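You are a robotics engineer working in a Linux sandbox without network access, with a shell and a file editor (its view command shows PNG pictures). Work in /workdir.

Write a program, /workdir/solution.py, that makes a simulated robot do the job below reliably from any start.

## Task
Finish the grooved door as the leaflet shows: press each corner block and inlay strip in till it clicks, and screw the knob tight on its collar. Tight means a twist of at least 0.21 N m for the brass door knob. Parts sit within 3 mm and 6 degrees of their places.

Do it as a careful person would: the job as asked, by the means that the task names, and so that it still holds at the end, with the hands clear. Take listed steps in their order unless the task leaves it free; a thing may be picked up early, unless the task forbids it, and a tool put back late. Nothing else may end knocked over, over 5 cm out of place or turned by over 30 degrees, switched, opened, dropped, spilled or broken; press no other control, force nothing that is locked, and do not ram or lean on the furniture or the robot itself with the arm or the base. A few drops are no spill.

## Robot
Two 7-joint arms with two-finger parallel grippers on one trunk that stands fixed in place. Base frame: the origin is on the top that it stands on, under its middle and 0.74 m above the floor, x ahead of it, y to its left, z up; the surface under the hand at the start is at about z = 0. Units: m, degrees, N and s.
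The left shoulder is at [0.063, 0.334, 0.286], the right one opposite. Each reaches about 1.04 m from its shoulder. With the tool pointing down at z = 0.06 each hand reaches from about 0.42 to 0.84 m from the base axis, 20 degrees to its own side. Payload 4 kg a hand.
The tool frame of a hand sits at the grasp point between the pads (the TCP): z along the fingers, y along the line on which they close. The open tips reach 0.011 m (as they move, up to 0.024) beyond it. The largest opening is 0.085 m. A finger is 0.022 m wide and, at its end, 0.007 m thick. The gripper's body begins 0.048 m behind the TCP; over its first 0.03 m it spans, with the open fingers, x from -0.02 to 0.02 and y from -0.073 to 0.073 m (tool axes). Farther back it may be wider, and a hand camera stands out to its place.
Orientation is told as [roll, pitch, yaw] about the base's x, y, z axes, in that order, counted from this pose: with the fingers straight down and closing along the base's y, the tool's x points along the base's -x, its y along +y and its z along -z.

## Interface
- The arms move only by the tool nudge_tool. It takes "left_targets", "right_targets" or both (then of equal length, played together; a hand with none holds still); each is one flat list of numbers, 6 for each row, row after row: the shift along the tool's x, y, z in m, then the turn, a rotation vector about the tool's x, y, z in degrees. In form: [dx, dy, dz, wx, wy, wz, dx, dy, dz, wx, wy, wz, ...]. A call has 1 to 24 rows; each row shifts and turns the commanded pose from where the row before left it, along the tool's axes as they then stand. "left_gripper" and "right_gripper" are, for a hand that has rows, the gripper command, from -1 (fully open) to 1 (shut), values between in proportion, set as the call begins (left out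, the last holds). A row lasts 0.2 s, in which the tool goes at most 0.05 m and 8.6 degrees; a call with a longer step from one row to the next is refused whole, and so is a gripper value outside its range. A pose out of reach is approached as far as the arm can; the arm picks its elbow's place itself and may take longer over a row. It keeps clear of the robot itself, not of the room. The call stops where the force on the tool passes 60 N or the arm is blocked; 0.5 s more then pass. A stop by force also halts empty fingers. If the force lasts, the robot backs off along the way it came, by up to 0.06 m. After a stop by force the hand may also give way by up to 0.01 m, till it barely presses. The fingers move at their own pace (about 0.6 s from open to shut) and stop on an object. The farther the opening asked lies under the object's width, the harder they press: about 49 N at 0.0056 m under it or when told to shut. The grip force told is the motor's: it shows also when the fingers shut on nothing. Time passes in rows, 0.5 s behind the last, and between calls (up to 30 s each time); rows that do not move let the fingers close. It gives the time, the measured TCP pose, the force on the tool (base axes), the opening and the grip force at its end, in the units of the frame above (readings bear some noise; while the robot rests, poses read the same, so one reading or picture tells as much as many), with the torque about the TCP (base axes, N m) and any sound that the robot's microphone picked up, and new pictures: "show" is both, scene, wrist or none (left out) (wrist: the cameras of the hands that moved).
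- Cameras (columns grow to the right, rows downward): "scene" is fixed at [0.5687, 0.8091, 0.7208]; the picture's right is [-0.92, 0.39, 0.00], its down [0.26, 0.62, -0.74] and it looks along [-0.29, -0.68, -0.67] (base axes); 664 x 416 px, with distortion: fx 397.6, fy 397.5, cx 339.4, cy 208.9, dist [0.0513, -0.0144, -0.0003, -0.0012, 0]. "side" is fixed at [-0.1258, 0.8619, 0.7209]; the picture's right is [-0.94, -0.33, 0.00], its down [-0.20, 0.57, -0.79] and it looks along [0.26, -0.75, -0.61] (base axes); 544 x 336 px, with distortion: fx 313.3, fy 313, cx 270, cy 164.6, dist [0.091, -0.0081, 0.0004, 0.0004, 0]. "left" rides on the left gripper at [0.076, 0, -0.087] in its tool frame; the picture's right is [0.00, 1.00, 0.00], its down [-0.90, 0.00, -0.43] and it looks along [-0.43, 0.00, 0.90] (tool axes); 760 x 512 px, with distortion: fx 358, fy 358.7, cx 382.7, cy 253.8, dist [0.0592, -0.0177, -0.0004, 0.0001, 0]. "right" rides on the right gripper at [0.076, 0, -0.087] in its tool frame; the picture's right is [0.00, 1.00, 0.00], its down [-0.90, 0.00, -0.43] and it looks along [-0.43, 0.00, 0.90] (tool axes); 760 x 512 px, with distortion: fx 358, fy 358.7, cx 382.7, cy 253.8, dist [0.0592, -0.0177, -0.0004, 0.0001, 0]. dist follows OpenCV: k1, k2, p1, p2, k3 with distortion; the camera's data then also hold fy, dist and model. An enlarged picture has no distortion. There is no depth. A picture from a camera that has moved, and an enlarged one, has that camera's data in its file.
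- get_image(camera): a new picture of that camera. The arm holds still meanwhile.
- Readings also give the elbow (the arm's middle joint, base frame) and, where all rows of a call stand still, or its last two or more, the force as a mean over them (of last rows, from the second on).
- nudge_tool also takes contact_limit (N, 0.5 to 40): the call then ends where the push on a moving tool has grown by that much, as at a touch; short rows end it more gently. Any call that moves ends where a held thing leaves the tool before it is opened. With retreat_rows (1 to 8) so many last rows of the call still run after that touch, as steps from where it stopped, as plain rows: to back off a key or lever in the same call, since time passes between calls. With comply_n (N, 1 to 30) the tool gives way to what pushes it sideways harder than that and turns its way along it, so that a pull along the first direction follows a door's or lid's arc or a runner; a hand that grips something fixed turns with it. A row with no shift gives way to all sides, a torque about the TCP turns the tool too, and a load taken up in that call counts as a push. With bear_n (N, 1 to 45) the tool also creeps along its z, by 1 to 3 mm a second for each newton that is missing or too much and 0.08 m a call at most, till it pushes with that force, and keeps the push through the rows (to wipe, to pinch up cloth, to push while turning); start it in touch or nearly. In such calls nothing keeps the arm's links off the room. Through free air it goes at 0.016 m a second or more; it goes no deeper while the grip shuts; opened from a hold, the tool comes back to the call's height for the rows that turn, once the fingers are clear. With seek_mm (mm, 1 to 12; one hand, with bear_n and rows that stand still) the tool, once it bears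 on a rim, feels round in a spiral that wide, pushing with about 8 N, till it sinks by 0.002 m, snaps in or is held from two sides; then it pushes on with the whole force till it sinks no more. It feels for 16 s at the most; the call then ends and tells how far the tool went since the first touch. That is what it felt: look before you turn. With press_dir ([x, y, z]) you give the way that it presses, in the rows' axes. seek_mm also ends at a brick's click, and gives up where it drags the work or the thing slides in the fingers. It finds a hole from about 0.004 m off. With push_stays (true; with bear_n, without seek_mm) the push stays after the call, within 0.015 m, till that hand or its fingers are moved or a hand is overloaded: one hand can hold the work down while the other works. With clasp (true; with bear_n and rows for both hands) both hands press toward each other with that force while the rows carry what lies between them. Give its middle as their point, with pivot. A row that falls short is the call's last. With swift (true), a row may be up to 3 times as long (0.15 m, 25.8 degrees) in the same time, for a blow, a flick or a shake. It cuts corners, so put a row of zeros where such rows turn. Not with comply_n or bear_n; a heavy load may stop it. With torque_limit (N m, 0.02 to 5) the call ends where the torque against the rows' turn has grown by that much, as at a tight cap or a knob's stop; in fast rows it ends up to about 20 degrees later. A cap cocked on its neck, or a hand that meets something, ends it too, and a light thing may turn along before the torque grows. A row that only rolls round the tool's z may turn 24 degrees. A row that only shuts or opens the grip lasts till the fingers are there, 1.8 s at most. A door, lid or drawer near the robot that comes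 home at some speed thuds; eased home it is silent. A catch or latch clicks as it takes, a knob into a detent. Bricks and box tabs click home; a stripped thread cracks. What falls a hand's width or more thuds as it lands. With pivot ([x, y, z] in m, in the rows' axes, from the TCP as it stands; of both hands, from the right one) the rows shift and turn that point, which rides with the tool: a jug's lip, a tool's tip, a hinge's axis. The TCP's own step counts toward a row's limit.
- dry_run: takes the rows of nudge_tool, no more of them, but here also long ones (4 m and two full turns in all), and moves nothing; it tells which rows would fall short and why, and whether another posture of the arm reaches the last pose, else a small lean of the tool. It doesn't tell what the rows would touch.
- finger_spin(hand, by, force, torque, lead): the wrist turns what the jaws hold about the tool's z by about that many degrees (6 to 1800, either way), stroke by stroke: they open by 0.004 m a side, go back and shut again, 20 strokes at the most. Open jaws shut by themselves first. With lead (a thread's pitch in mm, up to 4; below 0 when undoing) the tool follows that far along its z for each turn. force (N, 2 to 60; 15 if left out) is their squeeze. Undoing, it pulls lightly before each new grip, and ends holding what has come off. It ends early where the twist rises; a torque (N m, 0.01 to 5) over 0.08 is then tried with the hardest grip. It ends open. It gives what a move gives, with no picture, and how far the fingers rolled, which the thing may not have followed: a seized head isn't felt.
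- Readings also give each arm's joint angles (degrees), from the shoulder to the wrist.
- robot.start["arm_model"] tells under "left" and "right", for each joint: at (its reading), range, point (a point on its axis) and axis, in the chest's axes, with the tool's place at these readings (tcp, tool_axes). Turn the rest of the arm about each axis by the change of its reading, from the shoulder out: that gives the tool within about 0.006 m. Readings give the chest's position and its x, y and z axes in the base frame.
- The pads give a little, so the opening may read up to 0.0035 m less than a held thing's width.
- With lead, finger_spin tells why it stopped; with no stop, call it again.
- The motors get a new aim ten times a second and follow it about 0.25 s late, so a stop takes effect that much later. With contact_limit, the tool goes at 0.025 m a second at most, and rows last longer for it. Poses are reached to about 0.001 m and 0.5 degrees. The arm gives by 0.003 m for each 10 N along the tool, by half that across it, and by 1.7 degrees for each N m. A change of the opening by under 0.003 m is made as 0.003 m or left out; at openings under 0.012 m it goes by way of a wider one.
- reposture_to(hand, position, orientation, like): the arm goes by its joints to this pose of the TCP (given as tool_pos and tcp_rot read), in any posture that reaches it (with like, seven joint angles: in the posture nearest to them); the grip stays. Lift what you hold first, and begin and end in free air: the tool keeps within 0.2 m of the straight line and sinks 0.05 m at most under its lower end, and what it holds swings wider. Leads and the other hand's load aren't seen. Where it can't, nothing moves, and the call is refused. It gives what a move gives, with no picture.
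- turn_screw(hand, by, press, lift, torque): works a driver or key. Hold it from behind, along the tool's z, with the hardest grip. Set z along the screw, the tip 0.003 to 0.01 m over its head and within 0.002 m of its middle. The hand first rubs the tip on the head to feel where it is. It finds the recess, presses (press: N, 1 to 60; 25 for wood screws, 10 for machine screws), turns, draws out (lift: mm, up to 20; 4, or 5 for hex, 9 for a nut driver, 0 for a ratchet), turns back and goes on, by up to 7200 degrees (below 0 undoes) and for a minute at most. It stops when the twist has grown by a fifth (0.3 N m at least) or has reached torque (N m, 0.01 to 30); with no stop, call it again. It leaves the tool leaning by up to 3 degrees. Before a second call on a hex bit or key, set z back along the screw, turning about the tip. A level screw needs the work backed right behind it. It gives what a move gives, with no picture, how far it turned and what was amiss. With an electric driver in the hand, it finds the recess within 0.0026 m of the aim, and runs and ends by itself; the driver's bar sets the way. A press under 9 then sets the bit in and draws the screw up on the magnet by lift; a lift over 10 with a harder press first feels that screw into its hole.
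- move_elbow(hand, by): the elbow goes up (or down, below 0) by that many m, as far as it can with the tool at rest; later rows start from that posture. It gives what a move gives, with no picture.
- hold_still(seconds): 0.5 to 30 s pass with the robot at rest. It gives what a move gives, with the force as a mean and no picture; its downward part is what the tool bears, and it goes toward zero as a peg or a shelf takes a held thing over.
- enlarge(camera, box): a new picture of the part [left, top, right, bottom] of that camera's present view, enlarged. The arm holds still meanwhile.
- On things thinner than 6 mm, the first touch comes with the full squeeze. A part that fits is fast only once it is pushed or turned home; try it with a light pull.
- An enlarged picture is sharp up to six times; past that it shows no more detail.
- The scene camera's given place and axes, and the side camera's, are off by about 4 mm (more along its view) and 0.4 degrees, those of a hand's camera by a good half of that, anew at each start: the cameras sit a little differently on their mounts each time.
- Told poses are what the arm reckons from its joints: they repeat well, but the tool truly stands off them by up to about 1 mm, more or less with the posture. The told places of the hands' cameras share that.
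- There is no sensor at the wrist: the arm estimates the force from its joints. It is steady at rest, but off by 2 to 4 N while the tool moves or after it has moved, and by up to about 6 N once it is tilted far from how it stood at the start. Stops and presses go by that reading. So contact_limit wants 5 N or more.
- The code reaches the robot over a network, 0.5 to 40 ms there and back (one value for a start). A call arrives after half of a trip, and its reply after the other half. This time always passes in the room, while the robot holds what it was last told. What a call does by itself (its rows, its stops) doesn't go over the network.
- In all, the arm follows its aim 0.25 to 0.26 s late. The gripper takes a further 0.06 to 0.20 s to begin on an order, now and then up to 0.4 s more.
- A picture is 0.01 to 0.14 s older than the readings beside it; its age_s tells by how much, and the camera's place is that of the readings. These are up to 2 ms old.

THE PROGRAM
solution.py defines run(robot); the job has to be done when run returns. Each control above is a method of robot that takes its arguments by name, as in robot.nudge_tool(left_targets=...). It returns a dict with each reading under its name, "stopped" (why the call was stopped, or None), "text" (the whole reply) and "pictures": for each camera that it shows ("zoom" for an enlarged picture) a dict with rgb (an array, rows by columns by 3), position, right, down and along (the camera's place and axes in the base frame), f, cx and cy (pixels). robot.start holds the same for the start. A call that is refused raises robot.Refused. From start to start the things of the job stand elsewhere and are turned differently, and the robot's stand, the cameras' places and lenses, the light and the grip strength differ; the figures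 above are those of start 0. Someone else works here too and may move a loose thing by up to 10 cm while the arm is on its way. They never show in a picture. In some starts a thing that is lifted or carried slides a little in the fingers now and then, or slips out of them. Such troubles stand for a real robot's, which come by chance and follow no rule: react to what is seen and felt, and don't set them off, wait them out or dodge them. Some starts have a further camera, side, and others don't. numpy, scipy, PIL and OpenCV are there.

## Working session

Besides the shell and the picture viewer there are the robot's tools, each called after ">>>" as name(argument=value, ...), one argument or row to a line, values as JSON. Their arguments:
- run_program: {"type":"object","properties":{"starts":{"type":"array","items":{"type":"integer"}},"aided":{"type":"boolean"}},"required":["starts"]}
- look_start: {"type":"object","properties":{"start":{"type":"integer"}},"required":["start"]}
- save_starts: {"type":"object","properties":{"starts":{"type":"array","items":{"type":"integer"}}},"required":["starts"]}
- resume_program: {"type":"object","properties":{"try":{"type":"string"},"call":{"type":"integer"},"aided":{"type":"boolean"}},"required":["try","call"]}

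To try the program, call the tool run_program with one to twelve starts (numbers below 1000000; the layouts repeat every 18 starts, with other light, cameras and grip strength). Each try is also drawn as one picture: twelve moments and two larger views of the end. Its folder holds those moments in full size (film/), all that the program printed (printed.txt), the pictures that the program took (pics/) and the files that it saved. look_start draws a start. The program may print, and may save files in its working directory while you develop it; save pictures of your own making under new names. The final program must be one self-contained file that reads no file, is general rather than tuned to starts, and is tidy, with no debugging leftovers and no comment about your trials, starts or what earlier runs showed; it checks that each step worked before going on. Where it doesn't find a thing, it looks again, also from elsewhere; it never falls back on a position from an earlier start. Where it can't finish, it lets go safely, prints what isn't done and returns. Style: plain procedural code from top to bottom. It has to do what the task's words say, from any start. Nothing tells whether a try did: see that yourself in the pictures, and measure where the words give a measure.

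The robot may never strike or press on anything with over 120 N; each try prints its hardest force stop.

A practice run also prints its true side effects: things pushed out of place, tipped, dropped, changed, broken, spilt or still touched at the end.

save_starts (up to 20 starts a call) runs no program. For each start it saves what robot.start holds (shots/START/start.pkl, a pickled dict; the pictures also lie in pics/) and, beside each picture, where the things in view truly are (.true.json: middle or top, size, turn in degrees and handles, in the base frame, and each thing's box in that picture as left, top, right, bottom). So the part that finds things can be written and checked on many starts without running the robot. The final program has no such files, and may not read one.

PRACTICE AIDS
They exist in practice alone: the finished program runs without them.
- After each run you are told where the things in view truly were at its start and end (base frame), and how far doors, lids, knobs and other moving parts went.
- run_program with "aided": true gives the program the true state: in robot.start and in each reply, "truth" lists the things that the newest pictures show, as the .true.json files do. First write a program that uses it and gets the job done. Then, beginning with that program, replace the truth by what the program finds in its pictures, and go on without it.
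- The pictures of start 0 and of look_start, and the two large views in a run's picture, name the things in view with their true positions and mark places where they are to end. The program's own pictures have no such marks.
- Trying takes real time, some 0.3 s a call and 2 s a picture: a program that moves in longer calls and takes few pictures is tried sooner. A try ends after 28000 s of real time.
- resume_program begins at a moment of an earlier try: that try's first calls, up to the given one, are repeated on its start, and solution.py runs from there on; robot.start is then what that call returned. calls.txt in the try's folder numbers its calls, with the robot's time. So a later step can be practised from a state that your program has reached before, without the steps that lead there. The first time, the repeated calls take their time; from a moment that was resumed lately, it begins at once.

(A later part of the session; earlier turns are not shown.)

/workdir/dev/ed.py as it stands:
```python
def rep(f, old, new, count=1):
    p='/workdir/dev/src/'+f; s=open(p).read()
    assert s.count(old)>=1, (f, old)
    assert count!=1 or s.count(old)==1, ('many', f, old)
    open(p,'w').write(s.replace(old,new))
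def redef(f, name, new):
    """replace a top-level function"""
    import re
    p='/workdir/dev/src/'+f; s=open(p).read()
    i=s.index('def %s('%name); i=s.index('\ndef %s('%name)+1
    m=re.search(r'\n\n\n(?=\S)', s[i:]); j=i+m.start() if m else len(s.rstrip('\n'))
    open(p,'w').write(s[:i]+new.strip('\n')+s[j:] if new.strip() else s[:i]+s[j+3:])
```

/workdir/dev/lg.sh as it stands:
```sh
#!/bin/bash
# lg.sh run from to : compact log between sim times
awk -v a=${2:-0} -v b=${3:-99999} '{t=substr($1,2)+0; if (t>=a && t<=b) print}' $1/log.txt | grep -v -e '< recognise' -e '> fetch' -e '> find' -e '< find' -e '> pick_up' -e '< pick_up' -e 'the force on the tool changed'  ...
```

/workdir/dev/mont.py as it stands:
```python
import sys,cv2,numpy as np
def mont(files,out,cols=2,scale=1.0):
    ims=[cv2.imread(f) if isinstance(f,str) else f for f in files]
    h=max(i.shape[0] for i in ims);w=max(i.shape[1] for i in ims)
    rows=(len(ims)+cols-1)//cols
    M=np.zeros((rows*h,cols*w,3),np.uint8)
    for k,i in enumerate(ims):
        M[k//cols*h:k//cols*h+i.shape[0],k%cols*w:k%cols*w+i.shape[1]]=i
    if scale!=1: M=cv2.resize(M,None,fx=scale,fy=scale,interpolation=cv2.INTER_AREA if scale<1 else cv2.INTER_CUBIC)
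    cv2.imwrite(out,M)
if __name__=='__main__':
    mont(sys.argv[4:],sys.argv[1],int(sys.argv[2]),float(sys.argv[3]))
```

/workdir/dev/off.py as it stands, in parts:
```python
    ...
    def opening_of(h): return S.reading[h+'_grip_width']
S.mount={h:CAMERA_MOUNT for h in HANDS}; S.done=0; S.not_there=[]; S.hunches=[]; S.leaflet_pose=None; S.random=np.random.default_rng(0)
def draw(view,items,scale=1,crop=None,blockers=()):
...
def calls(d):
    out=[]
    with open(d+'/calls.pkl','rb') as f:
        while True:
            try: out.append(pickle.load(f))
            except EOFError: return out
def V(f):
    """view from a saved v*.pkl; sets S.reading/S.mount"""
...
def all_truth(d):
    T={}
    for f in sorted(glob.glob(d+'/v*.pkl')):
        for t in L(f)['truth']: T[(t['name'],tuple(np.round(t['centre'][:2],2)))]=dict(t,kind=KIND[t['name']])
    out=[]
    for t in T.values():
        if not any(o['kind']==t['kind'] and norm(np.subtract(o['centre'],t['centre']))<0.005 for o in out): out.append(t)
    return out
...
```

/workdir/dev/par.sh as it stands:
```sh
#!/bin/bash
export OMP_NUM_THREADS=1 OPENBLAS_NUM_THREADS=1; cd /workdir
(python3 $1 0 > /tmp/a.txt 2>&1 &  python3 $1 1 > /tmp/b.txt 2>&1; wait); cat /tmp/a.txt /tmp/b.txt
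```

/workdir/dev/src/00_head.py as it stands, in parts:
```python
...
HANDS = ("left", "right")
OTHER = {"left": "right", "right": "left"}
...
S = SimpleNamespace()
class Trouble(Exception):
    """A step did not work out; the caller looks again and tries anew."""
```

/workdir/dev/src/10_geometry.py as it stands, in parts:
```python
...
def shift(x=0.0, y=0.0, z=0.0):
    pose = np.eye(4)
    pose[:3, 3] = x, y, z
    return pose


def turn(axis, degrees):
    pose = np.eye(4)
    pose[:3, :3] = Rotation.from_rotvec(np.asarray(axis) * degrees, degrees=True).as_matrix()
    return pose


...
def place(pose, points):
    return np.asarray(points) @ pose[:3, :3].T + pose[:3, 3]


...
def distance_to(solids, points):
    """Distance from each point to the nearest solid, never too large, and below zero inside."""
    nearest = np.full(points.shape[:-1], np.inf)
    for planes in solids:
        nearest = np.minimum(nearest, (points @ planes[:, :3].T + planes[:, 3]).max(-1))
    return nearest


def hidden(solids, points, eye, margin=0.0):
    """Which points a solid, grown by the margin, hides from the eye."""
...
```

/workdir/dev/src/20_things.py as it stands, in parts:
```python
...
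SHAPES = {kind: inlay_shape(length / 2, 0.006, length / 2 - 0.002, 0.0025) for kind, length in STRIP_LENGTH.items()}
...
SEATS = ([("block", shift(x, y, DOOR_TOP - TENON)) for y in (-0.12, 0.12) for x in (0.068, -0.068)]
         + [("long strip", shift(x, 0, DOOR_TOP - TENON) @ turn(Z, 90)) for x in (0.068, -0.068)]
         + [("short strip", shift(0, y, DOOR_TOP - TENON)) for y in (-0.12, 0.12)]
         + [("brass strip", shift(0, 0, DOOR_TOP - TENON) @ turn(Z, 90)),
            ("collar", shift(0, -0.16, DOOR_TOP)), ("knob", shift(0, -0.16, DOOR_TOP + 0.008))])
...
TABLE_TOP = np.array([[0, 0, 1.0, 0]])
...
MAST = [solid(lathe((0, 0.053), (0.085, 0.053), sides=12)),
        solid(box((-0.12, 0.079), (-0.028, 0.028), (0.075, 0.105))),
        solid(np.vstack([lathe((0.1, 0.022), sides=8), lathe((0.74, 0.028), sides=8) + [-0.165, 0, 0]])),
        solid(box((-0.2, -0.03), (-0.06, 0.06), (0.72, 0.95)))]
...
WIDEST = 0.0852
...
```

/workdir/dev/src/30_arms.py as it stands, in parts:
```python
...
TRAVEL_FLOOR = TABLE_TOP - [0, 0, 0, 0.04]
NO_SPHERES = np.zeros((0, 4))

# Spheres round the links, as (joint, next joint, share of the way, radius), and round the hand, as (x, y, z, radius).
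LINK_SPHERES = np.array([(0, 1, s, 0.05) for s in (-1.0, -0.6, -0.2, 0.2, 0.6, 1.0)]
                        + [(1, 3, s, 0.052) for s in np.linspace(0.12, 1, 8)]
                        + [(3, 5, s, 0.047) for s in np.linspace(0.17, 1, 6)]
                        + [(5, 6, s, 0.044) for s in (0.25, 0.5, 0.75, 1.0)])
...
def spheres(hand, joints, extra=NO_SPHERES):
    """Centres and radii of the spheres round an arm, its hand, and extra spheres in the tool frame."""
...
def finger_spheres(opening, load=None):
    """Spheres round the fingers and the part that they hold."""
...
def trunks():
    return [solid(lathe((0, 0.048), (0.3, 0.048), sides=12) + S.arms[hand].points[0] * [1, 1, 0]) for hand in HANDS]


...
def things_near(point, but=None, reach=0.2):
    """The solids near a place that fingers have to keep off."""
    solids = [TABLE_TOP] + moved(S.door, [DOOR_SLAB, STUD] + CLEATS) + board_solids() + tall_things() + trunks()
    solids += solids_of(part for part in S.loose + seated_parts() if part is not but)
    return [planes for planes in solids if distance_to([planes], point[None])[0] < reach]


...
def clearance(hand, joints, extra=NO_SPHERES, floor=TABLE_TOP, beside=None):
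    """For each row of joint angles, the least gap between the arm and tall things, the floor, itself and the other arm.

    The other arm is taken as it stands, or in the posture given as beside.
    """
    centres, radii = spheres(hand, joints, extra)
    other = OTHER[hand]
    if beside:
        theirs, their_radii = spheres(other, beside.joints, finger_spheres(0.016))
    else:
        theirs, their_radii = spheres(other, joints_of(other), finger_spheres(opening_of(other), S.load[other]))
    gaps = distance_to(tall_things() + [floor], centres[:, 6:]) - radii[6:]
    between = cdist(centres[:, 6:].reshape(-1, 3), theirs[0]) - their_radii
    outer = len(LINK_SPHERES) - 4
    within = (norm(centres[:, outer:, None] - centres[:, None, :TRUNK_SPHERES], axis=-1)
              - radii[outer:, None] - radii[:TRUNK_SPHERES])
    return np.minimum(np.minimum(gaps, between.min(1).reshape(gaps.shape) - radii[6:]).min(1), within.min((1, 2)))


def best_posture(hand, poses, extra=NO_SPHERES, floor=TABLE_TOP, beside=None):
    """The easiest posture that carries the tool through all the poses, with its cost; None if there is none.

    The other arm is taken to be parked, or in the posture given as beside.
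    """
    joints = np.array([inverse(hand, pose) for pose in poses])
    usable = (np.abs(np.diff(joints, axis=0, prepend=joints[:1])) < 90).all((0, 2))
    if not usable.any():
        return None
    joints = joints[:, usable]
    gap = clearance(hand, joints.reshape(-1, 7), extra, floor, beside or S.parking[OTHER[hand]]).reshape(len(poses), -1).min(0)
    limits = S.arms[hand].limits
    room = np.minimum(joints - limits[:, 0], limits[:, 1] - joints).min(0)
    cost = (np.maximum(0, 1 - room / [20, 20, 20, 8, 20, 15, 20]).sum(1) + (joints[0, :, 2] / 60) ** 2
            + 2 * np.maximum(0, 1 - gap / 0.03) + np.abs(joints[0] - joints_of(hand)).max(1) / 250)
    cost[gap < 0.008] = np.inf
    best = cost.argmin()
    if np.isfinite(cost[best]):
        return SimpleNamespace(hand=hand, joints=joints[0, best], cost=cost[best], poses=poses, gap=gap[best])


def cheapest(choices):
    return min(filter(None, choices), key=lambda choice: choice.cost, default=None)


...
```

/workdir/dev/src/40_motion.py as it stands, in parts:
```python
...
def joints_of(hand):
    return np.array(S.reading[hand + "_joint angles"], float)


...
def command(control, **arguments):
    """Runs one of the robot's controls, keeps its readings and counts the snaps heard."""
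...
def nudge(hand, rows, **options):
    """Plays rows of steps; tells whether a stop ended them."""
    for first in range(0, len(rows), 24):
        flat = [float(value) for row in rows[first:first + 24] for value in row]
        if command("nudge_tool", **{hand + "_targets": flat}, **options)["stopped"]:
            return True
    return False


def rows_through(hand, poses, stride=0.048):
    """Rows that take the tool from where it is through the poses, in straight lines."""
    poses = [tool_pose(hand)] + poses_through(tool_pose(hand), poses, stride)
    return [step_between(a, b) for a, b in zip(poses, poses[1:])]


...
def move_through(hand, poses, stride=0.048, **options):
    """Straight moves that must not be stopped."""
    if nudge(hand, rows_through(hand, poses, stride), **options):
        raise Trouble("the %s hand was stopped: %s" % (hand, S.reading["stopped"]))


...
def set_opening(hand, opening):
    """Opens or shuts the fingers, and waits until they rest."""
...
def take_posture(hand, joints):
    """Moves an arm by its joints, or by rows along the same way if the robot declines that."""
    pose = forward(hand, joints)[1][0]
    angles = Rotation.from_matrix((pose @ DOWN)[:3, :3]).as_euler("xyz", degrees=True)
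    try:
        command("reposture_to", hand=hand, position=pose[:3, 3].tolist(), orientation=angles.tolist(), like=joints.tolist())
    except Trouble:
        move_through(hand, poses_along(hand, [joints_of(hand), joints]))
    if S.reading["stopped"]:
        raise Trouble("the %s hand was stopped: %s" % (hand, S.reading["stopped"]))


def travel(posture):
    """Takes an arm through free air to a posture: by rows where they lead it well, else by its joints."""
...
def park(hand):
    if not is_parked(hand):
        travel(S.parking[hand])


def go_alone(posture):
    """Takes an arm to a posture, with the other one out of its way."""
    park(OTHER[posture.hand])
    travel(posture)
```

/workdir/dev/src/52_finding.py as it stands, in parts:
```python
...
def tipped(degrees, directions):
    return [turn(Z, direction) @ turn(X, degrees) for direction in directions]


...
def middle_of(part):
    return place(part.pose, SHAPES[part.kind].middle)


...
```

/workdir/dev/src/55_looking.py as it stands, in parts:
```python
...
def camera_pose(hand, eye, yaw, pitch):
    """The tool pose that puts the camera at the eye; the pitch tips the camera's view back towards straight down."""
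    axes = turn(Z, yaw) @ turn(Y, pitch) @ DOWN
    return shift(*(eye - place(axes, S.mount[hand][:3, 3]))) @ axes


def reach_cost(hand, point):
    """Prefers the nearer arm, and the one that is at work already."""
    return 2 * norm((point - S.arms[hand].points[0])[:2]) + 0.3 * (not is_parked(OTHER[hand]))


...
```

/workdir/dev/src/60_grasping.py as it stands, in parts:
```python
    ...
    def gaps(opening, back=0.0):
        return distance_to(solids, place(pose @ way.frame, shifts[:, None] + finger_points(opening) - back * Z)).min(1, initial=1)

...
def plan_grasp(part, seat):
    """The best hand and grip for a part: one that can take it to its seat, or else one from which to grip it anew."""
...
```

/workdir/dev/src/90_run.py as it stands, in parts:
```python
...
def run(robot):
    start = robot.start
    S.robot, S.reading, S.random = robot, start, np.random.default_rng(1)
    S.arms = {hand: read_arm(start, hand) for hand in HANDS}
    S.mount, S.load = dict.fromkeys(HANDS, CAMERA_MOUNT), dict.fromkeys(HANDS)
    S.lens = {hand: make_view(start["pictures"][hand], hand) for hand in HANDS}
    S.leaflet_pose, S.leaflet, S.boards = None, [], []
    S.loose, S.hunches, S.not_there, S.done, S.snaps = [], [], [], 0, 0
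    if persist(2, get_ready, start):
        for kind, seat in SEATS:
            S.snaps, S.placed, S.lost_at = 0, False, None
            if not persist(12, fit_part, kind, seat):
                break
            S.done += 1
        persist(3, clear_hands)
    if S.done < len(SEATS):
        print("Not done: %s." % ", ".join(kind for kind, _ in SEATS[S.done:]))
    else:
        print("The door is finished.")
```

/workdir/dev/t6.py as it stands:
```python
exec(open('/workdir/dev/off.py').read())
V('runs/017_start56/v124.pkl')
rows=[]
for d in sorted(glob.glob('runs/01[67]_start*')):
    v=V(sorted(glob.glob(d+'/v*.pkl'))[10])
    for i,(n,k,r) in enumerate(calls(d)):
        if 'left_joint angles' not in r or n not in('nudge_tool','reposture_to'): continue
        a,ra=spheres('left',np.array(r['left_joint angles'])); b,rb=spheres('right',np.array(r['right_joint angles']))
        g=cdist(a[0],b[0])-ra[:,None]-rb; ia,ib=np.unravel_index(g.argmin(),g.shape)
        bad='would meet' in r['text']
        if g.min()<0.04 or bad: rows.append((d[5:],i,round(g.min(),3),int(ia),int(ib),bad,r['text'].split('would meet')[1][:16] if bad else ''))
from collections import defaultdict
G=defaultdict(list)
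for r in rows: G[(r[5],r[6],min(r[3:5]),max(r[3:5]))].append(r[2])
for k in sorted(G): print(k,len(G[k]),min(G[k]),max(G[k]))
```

```bash
cd /workdir; for s in 54 56; do python3 dev/kn.py runs/017_start$s | tail -12; done; cat dev/kn.py
```

```text
   shut -0.17
   shut -0.16 [STOP -143 -0.02] open -0.01
   shut -0.03
   shut -0.02 -0.10 -0.03 -0.04 -0.04 -0.07 -0.06 0.06 0.00 -0.10 0.05 0.04 -0.13 [end 92 0.07] open -0.16
   shut -0.15
   shut -0.15 [end 90 -0.16] open -0.19
   shut -0.21
   shut -0.21 [end 90 0.17] open 0.13
   shut 0.06
   shut 0.06 [STOP 138 -0.67] open -0.17
   shut -0.02
   shut -0.38 0.32 0.17 -0.04 0.25 0.64 0.63 0.51 open -0.13
   shut 0.20
   shut 0.20 [end 90 -0.07] open -0.07
   shut 0.10
   shut 0.09 [end 90 0.12] open 0.06
   shut 0.07
   shut 0.07 [end 90 -0.15] open -0.14
   shut 0.07
   shut 0.07 [end 90 -0.11] open 0.14
   shut 0.04
   shut 0.02 [STOP 97 -0.02] open 0.01
   shut 0.03
   shut -0.38 0.24 0.33 0.58 0.49 0.72 open 0.17
exec(open('/workdir/dev/off.py').read())
for d in sys.argv[1:]:
    C=calls(d); out=[]; line=''
    idx=[i for i,(n,k,r) in enumerate(C) if 'torque_limit' in k]
    if not idx: continue
    print(d)
    h='left' if 'left_targets' in C[idx[0]][1] else 'right'
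    for i in range(idx[0],min(len(C),idx[-1]+25)):
        n,k,r=C[i]
        if n!='nudge_tool' or h+'_targets' not in k: continue
        t=k[h+'_targets']; Tz=r[h+'_ft_torque'][2]; yaw=r[h+'_tcp_rot'][2]
        if 'torque_limit' in k: line+=' [%s %.0f %.2f]'%('STOP' if r['stopped'] else 'end',yaw,Tz)
        elif len(t)==6 and 2<abs(t[5])<4: line+=' %.2f'%Tz
        elif k.get(h+'_gripper')==1: line+=' |shut %.2f'%Tz
        elif h+'_gripper' in k: line+=' open %.2f'%Tz
    print(line.replace(' |','\n   '))
```

```bash
cd /workdir; time python3 dev/t6.py; grep -h "would meet" runs/01[2-7]_*/log.txt | grep -o "would meet [a-z' ]*" | sort | uniq -c; grep -l "would meet" runs/01[2-7]_*/log.txt
```

```text
(False, '', 1, 28) 2 0.037 0.037
(False, '', 1, 29) 23 0.011 0.038
(False, '', 1, 31) 77 0.013 0.04
(False, '', 2, 25) 3 0.035 0.037
(False, '', 2, 26) 70 0.019 0.039
(False, '', 2, 28) 1 0.036 0.036
(False, '', 2, 29) 30 0.014 0.04
(False, '', 2, 31) 46 0.019 0.04
(False, '', 3, 21) 28 0.029 0.039
(False, '', 3, 22) 12 0.029 0.038
(False, '', 3, 26) 66 0.016 0.039
(False, '', 3, 27) 9 0.009 0.011
(False, '', 3, 29) 5 0.025 0.035
(False, '', 3, 31) 12 0.008 0.035
(False, '', 4, 19) 45 0.029 0.04
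(False, '', 4, 20) 13 0.028 0.039
(False, '', 4, 21) 11 0.029 0.04
(False, '', 4, 25) 26 0.026 0.035
(False, '', 4, 26) 5 0.034 0.039
(False, '', 4, 27) 3 0.011 0.012
(False, '', 4, 29) 1 0.034 0.034
(False, '', 4, 31) 2 0.011 0.012
(False, '', 5, 19) 12 0.032 0.039
(False, '', 5, 27) 2 0.029 0.03
(False, '', 5, 28) 5 0.029 0.03
(False, '', 6, 18) 3 -0.007 -0.006
(False, '', 6, 19) 2 0.035 0.036
(False, '', 7, 18) 6 -0.01 -0.005
(False, '', 7, 19) 11 0.011 0.026
(False, '', 7, 27) 1 0.038 0.038
(False, '', 8, 19) 8 0.022 0.038
(False, '', 19, 26) 1 0.039 0.039
(False, '', 19, 29) 10 0.028 0.035
(False, '', 20, 26) 24 0.019 0.038
(False, '', 20, 29) 1 0.034 0.034
(False, '', 21, 26) 11 0.027 0.038
(False, '', 21, 29) 9 0.033 0.036
(False, '', 22, 26) 3 0.032 0.034
(False, '', 22, 29) 1 0.037 0.037
(False, '', 23, 29) 3 0.032 0.033
(False, '', 25, 29) 12 0.026 0.038
(False, '', 26, 27) 6 0.028 0.036
(False, '', 27, 28) 1 0.023 0.023
(False, '', 27, 29) 1 0.024 0.024
(False, '', 28, 29) 6 0.005 0.035
(False, '', 29, 29) 40 0.025 0.038
(False, '', 29, 31) 68 0.027 0.04
(False, '', 31, 31) 68 0.029 0.039
(True, ' the other arm; ', 3, 31) 16 0.007 0.017
(True, ' the other arm; ', 5, 19) 1 0.028 0.028
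(True, ' the other arm; ', 7, 18) 3 -0.011 0.011
(True, ' the other arm; ', 7, 19) 5 0.019 0.021
(True, " the robot's bod", 4, 21) 1 0.096 0.096
(True, " the robot's bod", 6, 19) 4 0.19 0.191
     25 would meet the other arm
      5 would meet the robot's body
runs/017_start56/log.txt
runs/017_start63/log.txt
real	0m10.154s
user	0m9.630s
sys	0m0.124s
```

```bash
cd /workdir; cat > dev/t6.py <<'EOF'
exec(open('/workdir/dev/off.py').read())
V('runs/017_start56/v124.pkl')
rows=[]
for d in sorted(glob.glob('runs/01[67]_start*')):
    v=V(sorted(glob.glob(d+'/v*.pkl'))[10])
    for i,(n,k,r) in enumerate(calls(d)):
        if 'left_joint angles' not in r or n not in('nudge_tool','reposture_to'): continue
        for h in HANDS:
            if h+'_targets' not in k and k.get('hand')!=h: continue
            a,ra=spheres(h,np.array(r[h+'_joint angles']))
            g=np.array([distance_to([m],a[0])-ra for m in MAST]); im,ia=np.unravel_index(g.argmin(),g.shape)
            bad="robot's body" in r['text']
            if g.min()<0.04 or bad: rows.append((d[5:],i,round(g.min(),3),int(im),int(ia),bad))
from collections import defaultdict
G=defaultdict(list)
for r in rows: G[(r[5],r[3],r[4])].append(r[2])
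for k in sorted(G): print(k,len(G[k]),min(G[k]),max(G[k]))
EOF
python3 dev/t6.py; W=260 dev/lg.sh runs/017_start63 720 760
```

```text
(False, 0, 25) 11 0.015 0.039
(False, 0, 29) 5 0.022 0.025
(False, 0, 31) 25 0.032 0.036
(False, 1, 21) 18 0.035 0.039
(False, 1, 22) 25 0.025 0.04
(False, 1, 23) 15 0.021 0.04
(False, 1, 24) 19 0.014 0.039
(False, 1, 25) 70 0.018 0.04
(False, 1, 26) 1499 0.012 0.04
(False, 1, 29) 645 0.012 0.04
(False, 1, 30) 22 0.022 0.037
(False, 1, 31) 212 0.017 0.04
(False, 2, 12) 19 0.013 0.036
(False, 2, 13) 16 0.019 0.04
(False, 2, 14) 2 0.036 0.038
(False, 2, 15) 18 0.015 0.039
(False, 2, 16) 1 0.03 0.03
(False, 2, 17) 1 0.035 0.035
(False, 2, 19) 1 0.027 0.027
(False, 2, 25) 21 0.026 0.04
(False, 2, 26) 1 0.017 0.017
(False, 2, 27) 3 0.035 0.036
(False, 2, 28) 1 0.035 0.035
(False, 2, 29) 4 0.027 0.034
(False, 2, 31) 2 0.01 0.031
(False, 3, 13) 22 0.018 0.04
(False, 3, 14) 3 0.038 0.04
(False, 3, 15) 2 0.026 0.027
(False, 3, 17) 1 0.035 0.035
(False, 3, 18) 3 0.028 0.038
(False, 3, 19) 2 0.029 0.036
(True, 0, 29) 1 0.004 0.004
(True, 2, 18) 4 -0.002 -0.001
[727 #420] < feel_towards -> 0.0011 P([ 304.3 -256.3 24.6]|[179.7 -44.5 -22.5]) F[-1.4, 1.6, 0.2] w0.0387 
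[728 #422] < close_on -> None P([ 304.3 -256.3 24.8]|[179.8 -44.6 -22.6]) F[-0.7, 0.7, 1.2] w0.024 
[730 #425] < see_load -> P([ 321.9 -263.9 70.2]|[ 93.5 0.1 -112.8]) grip change [ 0.1 2. -0.73 3.82 -0.08 -0.04] share 0.82 n 94 v82 
[730 #425] > set_down
[730 #425] < plan_laying -> None 
[730 #425] < plan_laying -> {hand=left joints=[ 98. 54. 0. 82. 31. 75. -147.] cost=17.4531 gap=0.0320} (cpu 1.9)
[739 #428] < feel_towards -> 0.0011 P([ 154.6 -115.8 25.7]|[180. -40.7 32.9]) F[-0.3, 1.3, 0.5] w0.024 
[742 #431] ! nudge_tool: ['left hand out of reach, approached as far as the arm can: row 1 (row 1: the arm would meet the other arm; short by 0.025 m and 2.0 degrees)']
[743 #432] ! nudge_tool: ["left hand out of reach, approached as far as the arm can: row 2 (row 2: the arm would meet the robot's body; short by 0.019 m and 2.0 degrees)"]
[744 #433] ! nudge_tool: ["left hand out of reach, approached as far as the arm can: row 5 (row 5: the arm would meet the robot's body; short by 0.022 m and 2.0 degrees)"]
[745 #434] ! nudge_tool: ["left hand out of reach, approached as far as the arm can: row 1 (row 1: the arm would meet the robot's body; short by 0.029 m and 2.0 degrees)"]
[746 #435] ! nudge_tool: ["left hand out of reach, approached as far as the arm can: row 1 (row 1: the arm would meet the robot's body; short by 0.029 m and 2.0 degrees)"]
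[746 #436] ! nudge_tool: ["left hand out of reach, approached as far as the arm can: row 1 (row 1: the arm would meet the robot's body; short by 0.029 m and 2.0 degrees)"]
[746 #436] X move_exactly TROUBLE the left hand did not get to its place
[746 #436] > back_off
[748 #437] > fit_part block P([ 68. 120. 12.]|[0. 0. 0.])
[750 #438] < take_posture left [ 87.919 23.5405 4.7732 127.5257 20.858 47.3403 -164.8585] -> None 
[752 #439] < take_posture left [ 120.6595 12.6551 0. 137.6317 9.7325 43.5828 -161.1107] -> None 
[754 #441] < examine -> True {block P([ 47.9 188.3 12.1]|[ 90.3 -0. -102.5]) } v83 (cpu 3.6)
[754 #441] < plan_grasp -> {hand=right joints=[ 134. 72. 45. 61. -3. 81. -117.] cost=10.5563 gap=0.0298 load={block grip=P([ 4.1 0. 24.2]|[-135. 0. 90.])} opening=0.0380}
```

```bash
cd /workdir; ls -la dev; grep -c "out of reach" runs/016_*/log.txt runs/012_*/log.txt; cat dev/ed.py; for d in runs/01[02-7]_start*; do s=${d##*start}; echo -n "$((s%18)):${d##runs/} "; done
```

```text
total 2472
drwxr-xr-x 3 agent agent    4096 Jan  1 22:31 .
drwxr-xr-x 8 agent agent    4096 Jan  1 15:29 ..
-rwxr-xr-x 1 agent agent     417 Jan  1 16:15 build.sh
-rw-r--r-- 1 agent agent    1041 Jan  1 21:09 chaos.py
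-rw-r--r-- 1 agent agent     568 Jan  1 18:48 ed.py
-rw-r--r-- 1 agent agent    2226 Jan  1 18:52 exp2.py
-rw-r--r-- 1 agent agent    1874 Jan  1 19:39 exp3.py
-rw-r--r-- 1 agent agent    1105 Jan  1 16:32 exp_knob.py
-rw-r--r-- 1 agent agent    1220 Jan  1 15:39 exp_null.py
-rw-r--r-- 1 agent agent    1854 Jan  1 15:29 exp_survey.py
-rw-r--r-- 1 agent agent    6107 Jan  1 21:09 hooks.py
-rw-r--r-- 1 agent agent     653 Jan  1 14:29 kin0.py
-rw-r--r-- 1 agent agent     776 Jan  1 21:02 kn.py
-rw-r--r-- 1 agent agent     666 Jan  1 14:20 lay.py
-rwxr-xr-x 1 agent agent     442 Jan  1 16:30 lg.sh
-rw-r--r-- 1 agent agent    1424 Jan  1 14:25 lib0.py
-rw-r--r-- 1 agent agent    4189 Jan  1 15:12 lib1.py
-rw-r--r-- 1 agent agent  723881 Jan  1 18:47 m.png
-rw-r--r-- 1 agent agent 1664813 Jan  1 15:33 m2.png
-rw-r--r-- 1 agent agent     614 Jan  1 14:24 mont.py
-rw-r--r-- 1 agent agent    3134 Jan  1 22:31 off.py
-rwxr-xr-x 1 agent agent     173 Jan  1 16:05 par.sh
drwxr-xr-x 2 agent agent    4096 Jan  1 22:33 src
-rw-r--r-- 1 agent agent    1732 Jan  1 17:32 t.py
-rw-r--r-- 1 agent agent     537 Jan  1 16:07 t2.py
-rw-r--r-- 1 agent agent     876 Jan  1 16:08 t3.py
-rw-r--r-- 1 agent agent    1557 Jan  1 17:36 t4.py
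-rw-r--r-- 1 agent agent    1317 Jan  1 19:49 t5.py
-rw-r--r-- 1 agent agent     870 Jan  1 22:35 t6.py
-rw-r--r-- 1 agent agent    1647 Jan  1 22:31 tchain.py
-rw-r--r-- 1 agent agent    1959 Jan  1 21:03 trec.py
-rw-r--r-- 1 agent agent     743 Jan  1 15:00 tri.py
runs/016_start36/log.txt:0
runs/016_start38/log.txt:0
runs/016_start39/log.txt:0
runs/016_start40/log.txt:0
runs/016_start41/log.txt:0
runs/016_start42/log.txt:0
runs/016_start44/log.txt:0
runs/016_start46/log.txt:0
runs/016_start47/log.txt:0
runs/016_start48/log.txt:0
runs/016_start49/log.txt:0
runs/016_start50/log.txt:0
runs/012_start38/log.txt:0
runs/012_start40/log.txt:0
runs/012_start41/log.txt:0
runs/012_start43/log.txt:0
runs/012_start45/log.txt:0
runs/012_start57/log.txt:0
def rep(f, old, new, count=1):
    p='/workdir/dev/src/'+f; s=open(p).read()
    assert s.count(old)>=1, (f, old)
    assert count!=1 or s.count(old)==1, ('many', f, old)
    open(p,'w').write(s.replace(old,new))
def redef(f, name, new):
    """replace a top-level function"""
    import re
    p='/workdir/dev/src/'+f; s=open(p).read()
    i=s.index('def %s('%name); i=s.index('\ndef %s('%name)+1
    m=re.search(r'\n\n\n(?=\S)', s[i:]); j=i+m.start() if m else len(s.rstrip('\n'))
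    open(p,'w').write(s[:i]+new.strip('\n')+s[j:] if new.strip() else s[:i]+s[j+3:])
1:010_start37 3:010_start39 6:010_start42 2:012_start38 4:012_start40 5:012_start41 7:012_start43 9:012_start45 3:012_start57 2:014_start38 8:014_start44 10:014_start46 11:014_start47 12:014_start48 7:015_start43 11:015_start47 13:015_start49 14:015_start50 0:016_start36 2:016_start38 3:016_start39 4:016_start40 5:016_start41 6:016_start42 8:016_start44 10:016_start46 11:016_start47 12:016_start48 13:016_start49 14:016_start50 15:017_start51 16:017_start52 17:017_start53 0:017_start54 1:017_start55 2:017_start56 4:017_start58 7:017_start61 9:017_start63 10:017_start64 12:017_start66 14:017_start68 
```

```bash
cd /workdir; cat > /tmp/e1.py <<'EOF'
exec(open('/workdir/dev/ed.py').read())
rep('40_motion.py','''    """Plays rows of steps; tells whether a stop ended them."""
    for first in range(0, len(rows), 24):
        flat = [float(value) for row in rows[first:first + 24] for value in row]
        if command("nudge_tool", **{hand + "_targets": flat}, **options)["stopped"]:
            return True
    return False
''','''    """Plays rows of steps; tells whether a stop or the arm's reach ended them."""
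    for first in range(0, len(rows), 24):
        flat = [float(value) for row in rows[first:first + 24] for value in row]
        reply = command("nudge_tool", **{hand + "_targets": flat}, **options)
        if reply["stopped"] or "out of reach" in reply["text"]:
            return True
    return False
''')
rep('40_motion.py','''    if nudge(hand, rows_through(hand, poses, stride), **options):
        raise Trouble("the %s hand was stopped: %s" % (hand, S.reading["stopped"]))
''','''    if nudge(hand, rows_through(hand, poses, stride), **options):
        raise Trouble("the %s hand was stopped on its way" % hand)
''')
rep('40_motion.py','''    if S.reading["stopped"]:
        raise Trouble("the %s hand was stopped: %s" % (hand, S.reading["stopped"]))
''','''    if S.reading["stopped"]:
        raise Trouble("the %s hand was stopped on its way" % hand)
''')
rep('40_motion.py','''    """Takes an arm to a posture, with the other one out of its way."""
    park(OTHER[posture.hand])
    travel(posture)
''','''    """Takes an arm to a posture, with the other one out of its way; a posture that it misses is shunned from then on."""
    park(OTHER[posture.hand])
    S.shunned.append(posture)
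    travel(posture)
    S.shunned.pop()
''')
rep('30_arms.py','''    between = cdist(centres[:, 6:].reshape(-1, 3), theirs[0]) - their_radii
''','''    apart = np.add.outer(*(ARM_MARGIN * (np.arange(len(each)) < len(LINK_SPHERES)) for each in (radii, their_radii)))
    between = cdist(centres[:, 6:].reshape(-1, 3), theirs[0]).reshape(*gaps.shape, -1) - their_radii - apart[6:]
''')
rep('30_arms.py','''np.minimum(gaps, between.min(1).reshape(gaps.shape) - radii[6:])''','''np.minimum(gaps, between.min(2) - radii[6:])''')
rep('30_arms.py','''NO_SPHERES = np.zeros((0, 4))
''','''NO_SPHERES = np.zeros((0, 4))
ARM_MARGIN = 0.01  # the robot keeps this much room round an arm's links from the other arm
''')
rep('30_arms.py','''            + 2 * np.maximum(0, 1 - gap / 0.03) + np.abs(joints[0] - joints_of(hand)).max(1) / 250)
''','''            + 3 * np.maximum(0, 1 - gap / 0.03) + np.abs(joints[0] - joints_of(hand)).max(1) / 250)
    for shunned in S.shunned:
        cost += 3 * (shunned.hand == hand) * (np.abs(joints[0] - shunned.joints)[:, :4].max(1) < 20)
''')
rep('90_run.py','''    S.loose, S.hunches, S.not_there, S.done, S.snaps = [], [], [], 0, 0
''','''    S.loose, S.hunches, S.not_there, S.shunned, S.done, S.snaps = [], [], [], [], 0, 0
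''')
EOF
python3 /tmp/e1.py; sed -i 's/S.not_there=\[\]; S.hunches=\[\];/S.not_there=[]; S.hunches=[]; S.shunned=[];/' dev/off.py; W=220 dev/lg.sh runs/017_start64 0 99999 | grep -B3 -A3 "no camera" | head -40
```

```text
[143 #94] > set_down
[143 #94] < plan_laying -> {hand=right joints=[28. 54. 0. 87. 32. 77. 29.] cost=23.8167 gap=0.0109} (cpu 2.8)
[152 #97] < feel_towards -> 0.0006 P([ 469.9 -291.2 28.8]|[-178.7 45.9 75.3]) F[3.3, -1.0, -0.8] w0.0239 
[154 #99] X look_at TROUBLE no camera can get a view of the place
[154 #99] > back_off
[157 #101] > fit_part block P([ 68. -120. 12.]|[0. 0. 0.])
[161 #104] < examine -> True {block P([ 516.4 -263.9 -0. ]|[ 0. -0. 15.4]) } v30 (cpu 1.9)
--
[502 #361] > back_off
[504 #363] > fit_part block P([ 68. 120. 12.]|[0. 0. 0.])
[504 #363] > search_near [ 0.4771 -0.2995 0.0734]
[509 #368] X look_at TROUBLE no camera can get a view of the place
[509 #368] > back_off
[512 #369] > fit_part block P([ 68. 120. 12.]|[0. 0. 0.])
[513 #371] < examine -> True {block P([ 483. -287.5 12.1]|[ 90.1 -0.1 178.6]) } v75 (cpu 2.9)
```

```bash
cd /workdir; cat > dev/t6.py <<'EOF'
exec(open('/workdir/dev/off.py').read())
v=V('runs/017_start64/v030.pkl')
print(S.door[:3,3], S.leaflet_pose[:3,3])
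for p in S.loose: print(p.kind, middle_of(p).round(3), p.failures, round(p.merit,2))
for t in all_truth('runs/017_start64')[:20]: print(t['kind'],np.round(t['centre'],3))
EOF
python3 dev/t6.py; W=220 dev/lg.sh runs/017_start64 0 160 | tail -30
```

```text
[0.3283 0.1509 0.    ] [0.5176 0.1578 0.    ]
block [ 0.515 -0.264  0.008] 1 0.91
short strip [0.469 0.014 0.008] 0 0.85
block [ 0.682 -0.085  0.008] 1 0.96
long strip [0.328 0.377 0.008] 0 1.0
knob [ 0.376 -0.276  0.015] 0 0.99
brass strip [0.354 0.616 0.008] 0 0.97
collar [0.188 0.018 0.004] 0 0.95
block [ 0.062 -0.142  0.008] 0 0.91
long strip [0.242 0.43  0.014] 0 0.91
short strip [ 0.198 -0.294  0.008] 0 0.88
block [ 0.465 -0.309  0.012] 0 1.0
collar [0.186 0.02  0.004]
block [ 0.516 -0.265  0.065]
block [ 0.065 -0.135  0.07 ]
block [ 0.65  -0.099  0.008]
block [ 0.565 -0.124  0.008]
long strip [0.241 0.429 0.014]
long strip [0.329 0.375 0.006]
short strip [ 0.198 -0.295  0.006]
short strip [0.471 0.013 0.006]
brass strip [0.354 0.617 0.006]
knob [ 0.377 -0.276  0.015]
leaflet [0.615 0.157 0.133]
door [0.33  0.15  0.018]
short board [ 0.348 -0.142  0.006]
long board [0.246 0.474 0.006]
block [ 0.499 -0.196  0.065]
block [ 0.683 -0.085  0.008]
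block [ 0.535 -0.068  0.066]
block [ 0.465 -0.31   0.069]
block [0.398 0.03  0.02 ]
[90 #49] < close_on -> None P([ 652. -102.2 34.1]|[-179.9 15.5 -66.3]) F[2.6, 1.4, 2.1] w0.0239 
[92 #51] ! nudge_tool: ['stopped in row 2 (right hand): the held thing left the tool
[92 #51] X move_through TROUBLE the right hand was stopped: stopped in row 2 (right hand): the held thing left the tool
[92 #51] > back_off
[93 #52] > fit_part block P([ 68. -120. 12.]|[0. 0. 0.])
[93 #52] > search_near [ 0.6516 -0.1029 0.0914]
[100 #59] < examine -> True {block P([ 500. -195.4 0. ]|[ 0. 0. 11.5]) } v22 (cpu 1.7)
[100 #59] < plan_grasp -> {hand=right joints=[ 17. 37. 0. 102. -0. 41. -5.] cost=1.5495 gap=0.0676 load={block grip=P([ 0. 0. 31.6]|[180. 0. 0.])} opening=0.0380}
[108 #65] < feel_towards -> 0.0004 P([ 499.4 -195.5 31.6]|[179.8 -0.1 11.6]) F[1.4, 0.4, 1.3] w0.0377 
[110 #67] < close_on -> None P([ 499.7 -194.6 31.7]|[179.8 -0.1 11.6]) F[1.1, 1.1, 1.0] w0.0239 
[112 #70] < see_load -> P([ 499.2 -195.7 56.7]|[-0.5 -0.2 11.7]) grip change [-0.34 -0.34 0.08 -0.48 -0.14 0.26] share 0.91 n 102 v24 
[114 #72] CHAOS drop block [ 0.4673 -0.048 0.1134]
[115 #73] X move_through TROUBLE chaos
[115 #73] > back_off
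[117 #74] > fit_part block P([ 68. -120. 12.]|[0. 0. 0.])
[117 #74] > search_near [ 0.4674 -0.048 0.1144]
[124 #81] < examine -> True {block P([536.5 -68.2 16.1]|[-179.9 0.3 83.8]) } v27 (cpu 1.4)
[124 #81] < plan_grasp -> {hand=right joints=[-10. 50. -15. 106. -62. 38. 139.] cost=13.4421 gap=0.0373 load={block grip=P([ 4.1 -0. 18.6]|[ 0. -45. -0.])} opening=0.0380}
[130 #83] < take_posture right [ 11.2237 37.3031 -8.9799 104.2692 -20.4114 29.1152 62.5082] -> None 
[134 #84] < take_posture right [ -1.6525 39.2062 -13.0598 105.8383 -40.8229 35.8305 117.5163] -> None 
[135 #85] < take_posture right [-10.3748 50.1379 -15. 105.9727 -61.8832 38.1274 139.3025] -> None 
[139 #89] < feel_towards -> 0.0010 P([533.8 -84.2 26.2]|[-179.5 -44.5 83.4]) F[0.7, 1.7, 1.3] w0.0385 
[140 #91] < close_on -> None P([533.7 -84.2 26.4]|[-179.5 -44.5 83.4]) F[0.2, 2.3, 2.0] w0.0239 
[143 #94] < see_load -> P([535.4 -67.1 73.9]|[-180. -0.3 82.9]) grip change [ 0.02 -0.75 0.19 0.01 0.76 1.02] share 0.77 n 97 v29 
[143 #94] > set_down
[143 #94] < plan_laying -> {hand=right joints=[28. 54. 0. 87. 32. 77. 29.] cost=23.8167 gap=0.0109} (cpu 2.8)
[152 #97] < feel_towards -> 0.0006 P([ 469.9 -291.2 28.8]|[-178.7 45.9 75.3]) F[3.3, -1.0, -0.8] w0.0239 
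[154 #99] X look_at TROUBLE no camera can get a view of the place
[154 #99] > back_off
[157 #101] > fit_part block P([ 68. -120. 12.]|[0. 0. 0.])
```

```bash
cd /workdir; cat > /tmp/e1.py <<'EOF'
exec(open('/workdir/dev/ed.py').read())
redef('55_looking.py','look_at','''
def plan_look(target, distance, yaws):
    """The posture in which an empty hand's camera best sees the target from that far, turned to one of the yaws; or None."""
    choices = []
    for hand, (rank, yaw), (slant, pitch) in product(HANDS, enumerate(yaws), ((20, 0), (15, 20), (35, 0), (0, 15), (45, -15))):
        eye = target + place(turn(Z, yaw) @ turn(Y, -slant), [0, 0, distance])
        if S.load[hand] or hidden(S.leaflet + MAST + trunks(), target[None] + 0.01 * Z, eye, 0.005)[0]:
            continue
        posture = best_posture(hand, [camera_pose(hand, eye, yaw, pitch)], finger_spheres(WIDEST), TRAVEL_FLOOR)
        if posture:
            posture.cost += 0.15 * (rank // 2) + 0.02 * abs(slant - 20) + reach_cost(hand, target)
            choices.append(posture)
    return cheapest(choices)


def look_at(target, distance, yaws):
    """Brings a camera to the target, or as near as there is room; tells whose it is."""
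    posture = next(filter(None, (plan_look(target, distance + more, yaws) for more in (0, 0.07, 0.14, 0.21))), None)
    if not posture:
        raise Trouble("no camera can get a view of the place")
    go_alone(posture)
    set_opening(posture.hand, WIDEST)
    return posture.hand
''')
EOF
python3 /tmp/e1.py; cat > dev/tcover.py <<'EOF'
exec(open('/workdir/dev/off.py').read())
half=int(sys.argv[1])
# coverage map: can a block at each cell be seen / gripped / dragged
for f in [['017_start64/v030'],['017_start61/v030']][half]:
    v=V('runs/%s.pkl'%f); S.loose=[]; S.load=dict.fromkeys(HANDS); S.done=3
    print(f,S.door[:3,3])
    solids=[p for p in things_near(S.door[:3,3],reach=1) if p is not TABLE_TOP]
    for x in np.arange(0.40,-0.37,-0.04):
        line='%5.2f '%(x+S.door[0,3])
        for y in np.arange(0.6,-0.61,-0.05):
            c=place(S.door,[x,y,0.008])
            if distance_to(solids,c[None])[0]<0.017: line+=' # '; continue
            k=next((i for i,m in enumerate((0,0.07,0.14,0.21)) if plan_look(c,0.21+m,np.arange(0,360,45))),'X')
            axes=turn(Z,S.random.uniform(0,360))@tipped(37,[0])[0]; pose=shift(*c[:2],-place(axes,SHAPES['block'].corners)[:,2].min())@axes
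            part=SimpleNamespace(kind='block',pose=pose,failures=1,yaw=0)
            p=plan_grasp(part,SEATS[3][1])
            line+='%s%s '%(k,'-' if not p else 'd' if p.cost<6 else 'r')
        print(line,flush=True)
EOF
time dev/par.sh dev/tcover.py
```

```text
017_start64/v030 [0.3283 0.1509 0.    ]
 0.73 0- 0r 0r 0- 0r 0r 1- 1- 3-  #  #  #  #  #  #  #  # 0- 0- 0r 0- 0- 0d 0- 0- 
 0.69 0- 0d 0r 0r 0r 0r 0- 0-  #  #  #  #  #  #  #  #  # 0- 0- 0r 0d 0- 0- 0- 0d 
 0.65 0d 0d 0d 0d 0d 0d 0r 0r  #  #  #  #  #  #  #  #  # 0d 0d 0d 0d 0d 0d 0d 0- 
 0.61 0r 0d 0d 0d 0d 0d 0d 0r  #  #  #  #  #  #  #  #  # 0- 0d 0d 0d 0d 0d 0r 0r 
 0.57 0d 0d 0d 0d 0d 0d 0r 0r  #  #  #  #  #  #  #  #  # 0r 0d 0d 0d 0d 0d 0r 0- 
 0.53 0d 0d 0d 0d 0d 0d 0d 0r  #  #  #  #  #  #  #  #  # 0d 0d 0d 0d 0d 0d 0d 0- 
 0.49 0d 0d 0d 0d 0d 0d 0d 0d 0d 0d 0d 0d 0d 0d 0d 0d 0d  #  #  # 0d 0d 0d 0d 0d 
 0.45 0d 0d 0d 0d 0d 0d 0d 0d  #  #  #  #  #  #  #  #  #  #  #  # 0d 0d 0d 0d 0d 
 0.41 0d 0d 0d 0d 0d 0d 0d 0d  #  #  #  #  #  #  #  #  #  #  #  # 0d 0d 0d 0d 0d 
 0.37 0d 0d 0d 0d 0d  #  #  #  #  #  #  #  #  #  #  #  #  #  #  # 0d 0d 0d 0r 0d 
 0.33 0d 0d 0d 0d 0d  #  #  #  #  #  #  #  #  #  #  #  #  #  #  # 0d 0d 0d 0r 0r 
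 0.29 0d 0d 0d 0d  #  #  #  #  #  #  #  #  #  #  #  #  #  #  #  # 0d 0r 0r 0r 0d 
 0.25 0d 0d 0d 0d  #  #  #  #  #  #  #  #  #  #  #  #  #  #  #  # 0d 0d 0d 0d 0d 
 0.21 0d 0d 0d 0d  #  #  #  #  #  #  #  #  #  #  #  #  #  #  #  # 0d 0r 0d 0d 0- 
 0.17 0d 0d 0d 0d  #  #  #  # 0d 0d 0r 0d 0d 0d 0d 0d 0d 0d 0d 0d 0d 0r 0d 0- 1- 
 0.13 0d 0d 0d 0d  #  #  # 0r 0r 0d 0d 0d 0d 0d 0d 0r 0d 0d 0d 0d 0r 0r 0d 1- 1d 
 0.09 0d 0d 0d 0d 0d 0d 0d 1d  #  # 0r 0d 0d 0d 0- 0d 0r 0d 0d 0r 0-  #  # 2- 2- 
 0.05 0d 0d 0d 0d 0r 0d 0d 1d  #  # 0d 0r 0d 0d 0-  # 0- 0r 0d 0r 0r  #  # 2- 2- 
 0.01 0d 0d 0d 0r 0d 0d 0d 1r  #  # 0r 0d 0d 0d  #  #  # 0- 0d 0r 0r  #  # 1- 2- 
-0.03 0d 0d 0d 0r 0d 0r 0r 0r 0d 0- 0d 0d 0d 0-  #  #  # 0d 0d 0d 0r 0- 0- 0r 0- 
017_start61/v030 [ 0.2297 -0.2499  0.    ]
 0.63 0d 0d 0d 0- 0- 0r 0d 0- 1- X- X- X- X- 3- 3- 3- 1- 0- 0r 0r 0r 0d 0- 0- 0- 
 0.59 0r 0d 0d 0- 0d 0d 0r 0-  #  #  #  #  #  #  #  #  # 0- 0- 0d 0d 0- 0r 0- 0d 
 0.55 0d 0d 0d 0d 0d 0d 0d 0-  #  #  #  #  #  #  #  #  # 0- 0d 0d 0d 0d 0d 0r 0- 
 0.51 0d 0d 0d 0d 0d 0d 0d 0-  #  #  #  #  #  #  #  #  # 0- 0d 0d 0d 0d 0d 0r 0r 
 0.47 0d 0d 0d 0d 0d 0d 0d 0-  #  #  #  #  #  #  #  #  # 0r 0d 0d 0d 0d 0d 0d 0r 
 0.43 0d 0d 0d 0d 0d 0d 0r 0r  #  #  #  #  #  #  #  #  # 0r 0d 0d 0d 0d 0d 0r 0r 
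 0.39 0d 0d 0d 0d 0d 0d 0d 0d 0r 0r  #  #  #  #  #  #  #  #  #  # 0d 0d 0d 0d 0- 
 0.35 0d 0d 0d 0d 0d  #  #  #  #  #  #  #  #  #  #  #  #  #  #  # 0d 0d 0d 0r 0- 
 0.31 0d 0d 0d 0d 0d  #  #  #  #  #  #  #  #  #  #  #  #  #  #  # 0d 0d 0d 0d 0- 
 0.27 0d 0d 0d 0d 0d  #  #  #  #  #  #  #  #  #  #  #  #  #  #  # 0d 0d 0d 0r 0d 
 0.23 0d 0d 0d 0d 0d  #  #  #  #  #  #  #  #  #  #  #  #  #  #  # 0d 0d 0d 0d 0- 
 0.19 0d 0d 0d 0d 0d  #  #  #  #  #  #  #  #  #  #  #  #  #  #  # 0d 0d 0d 0r 0r 
 0.15 0d 0d 0r 0r 0d  #  #  #  #  #  #  #  #  #  #  #  #  #  #  # 0d 0d 0d 0d 0d 
 0.11  #  # 0d 0r 0d 0r 0r 0r  #  #  #  #  #  #  #  #  #  #  #  # 0d 0d 0d 0r 0- 
 0.07  #  # 0d 0r 0d 0r 0-  # 0d 0d 0d 0r 0r  #  # 1r 0d 0d 0d 0d 0d 0d 0d 0d 0r 
 0.03  #  # 0d 0d 0d 0d  #  #  # 0d 0d 0d 0r  #  # 1d 0d 0r 0d 0r 0d 0d 0d 0r 0r 
-0.01 0- 0d 0d 0d 0d 0r  #  #  # 0d 0d 0d 0d 0r 0d 0d 0d 0d 0d 0d 0d 0d 0d 0d 0r 
-0.05 0r 0- 0d 0d 0d 0r 0r  # 0- 0r 0d 0d 0d 0r 0d 0d 0d 0d 0r 0d 0d 0d 0d 0r 0- 
-0.09 0d 0d 0d 0d 0d 0d 0- 0- 0r 0d 0d 0d 0r 0r 0d 0d 0d 0d 0r 0d 0d 0d 0d 0r 0r 
-0.13 0d 0d 0d 0d 0d 0r 0r 0r 0- 0d 0d 0d 0d 0d 0d 0d 0d 0r 0d 0d 0d 0d 0d 0d 0d 
real	1m40.225s
user	2m57.543s
sys	0m0.436s
```

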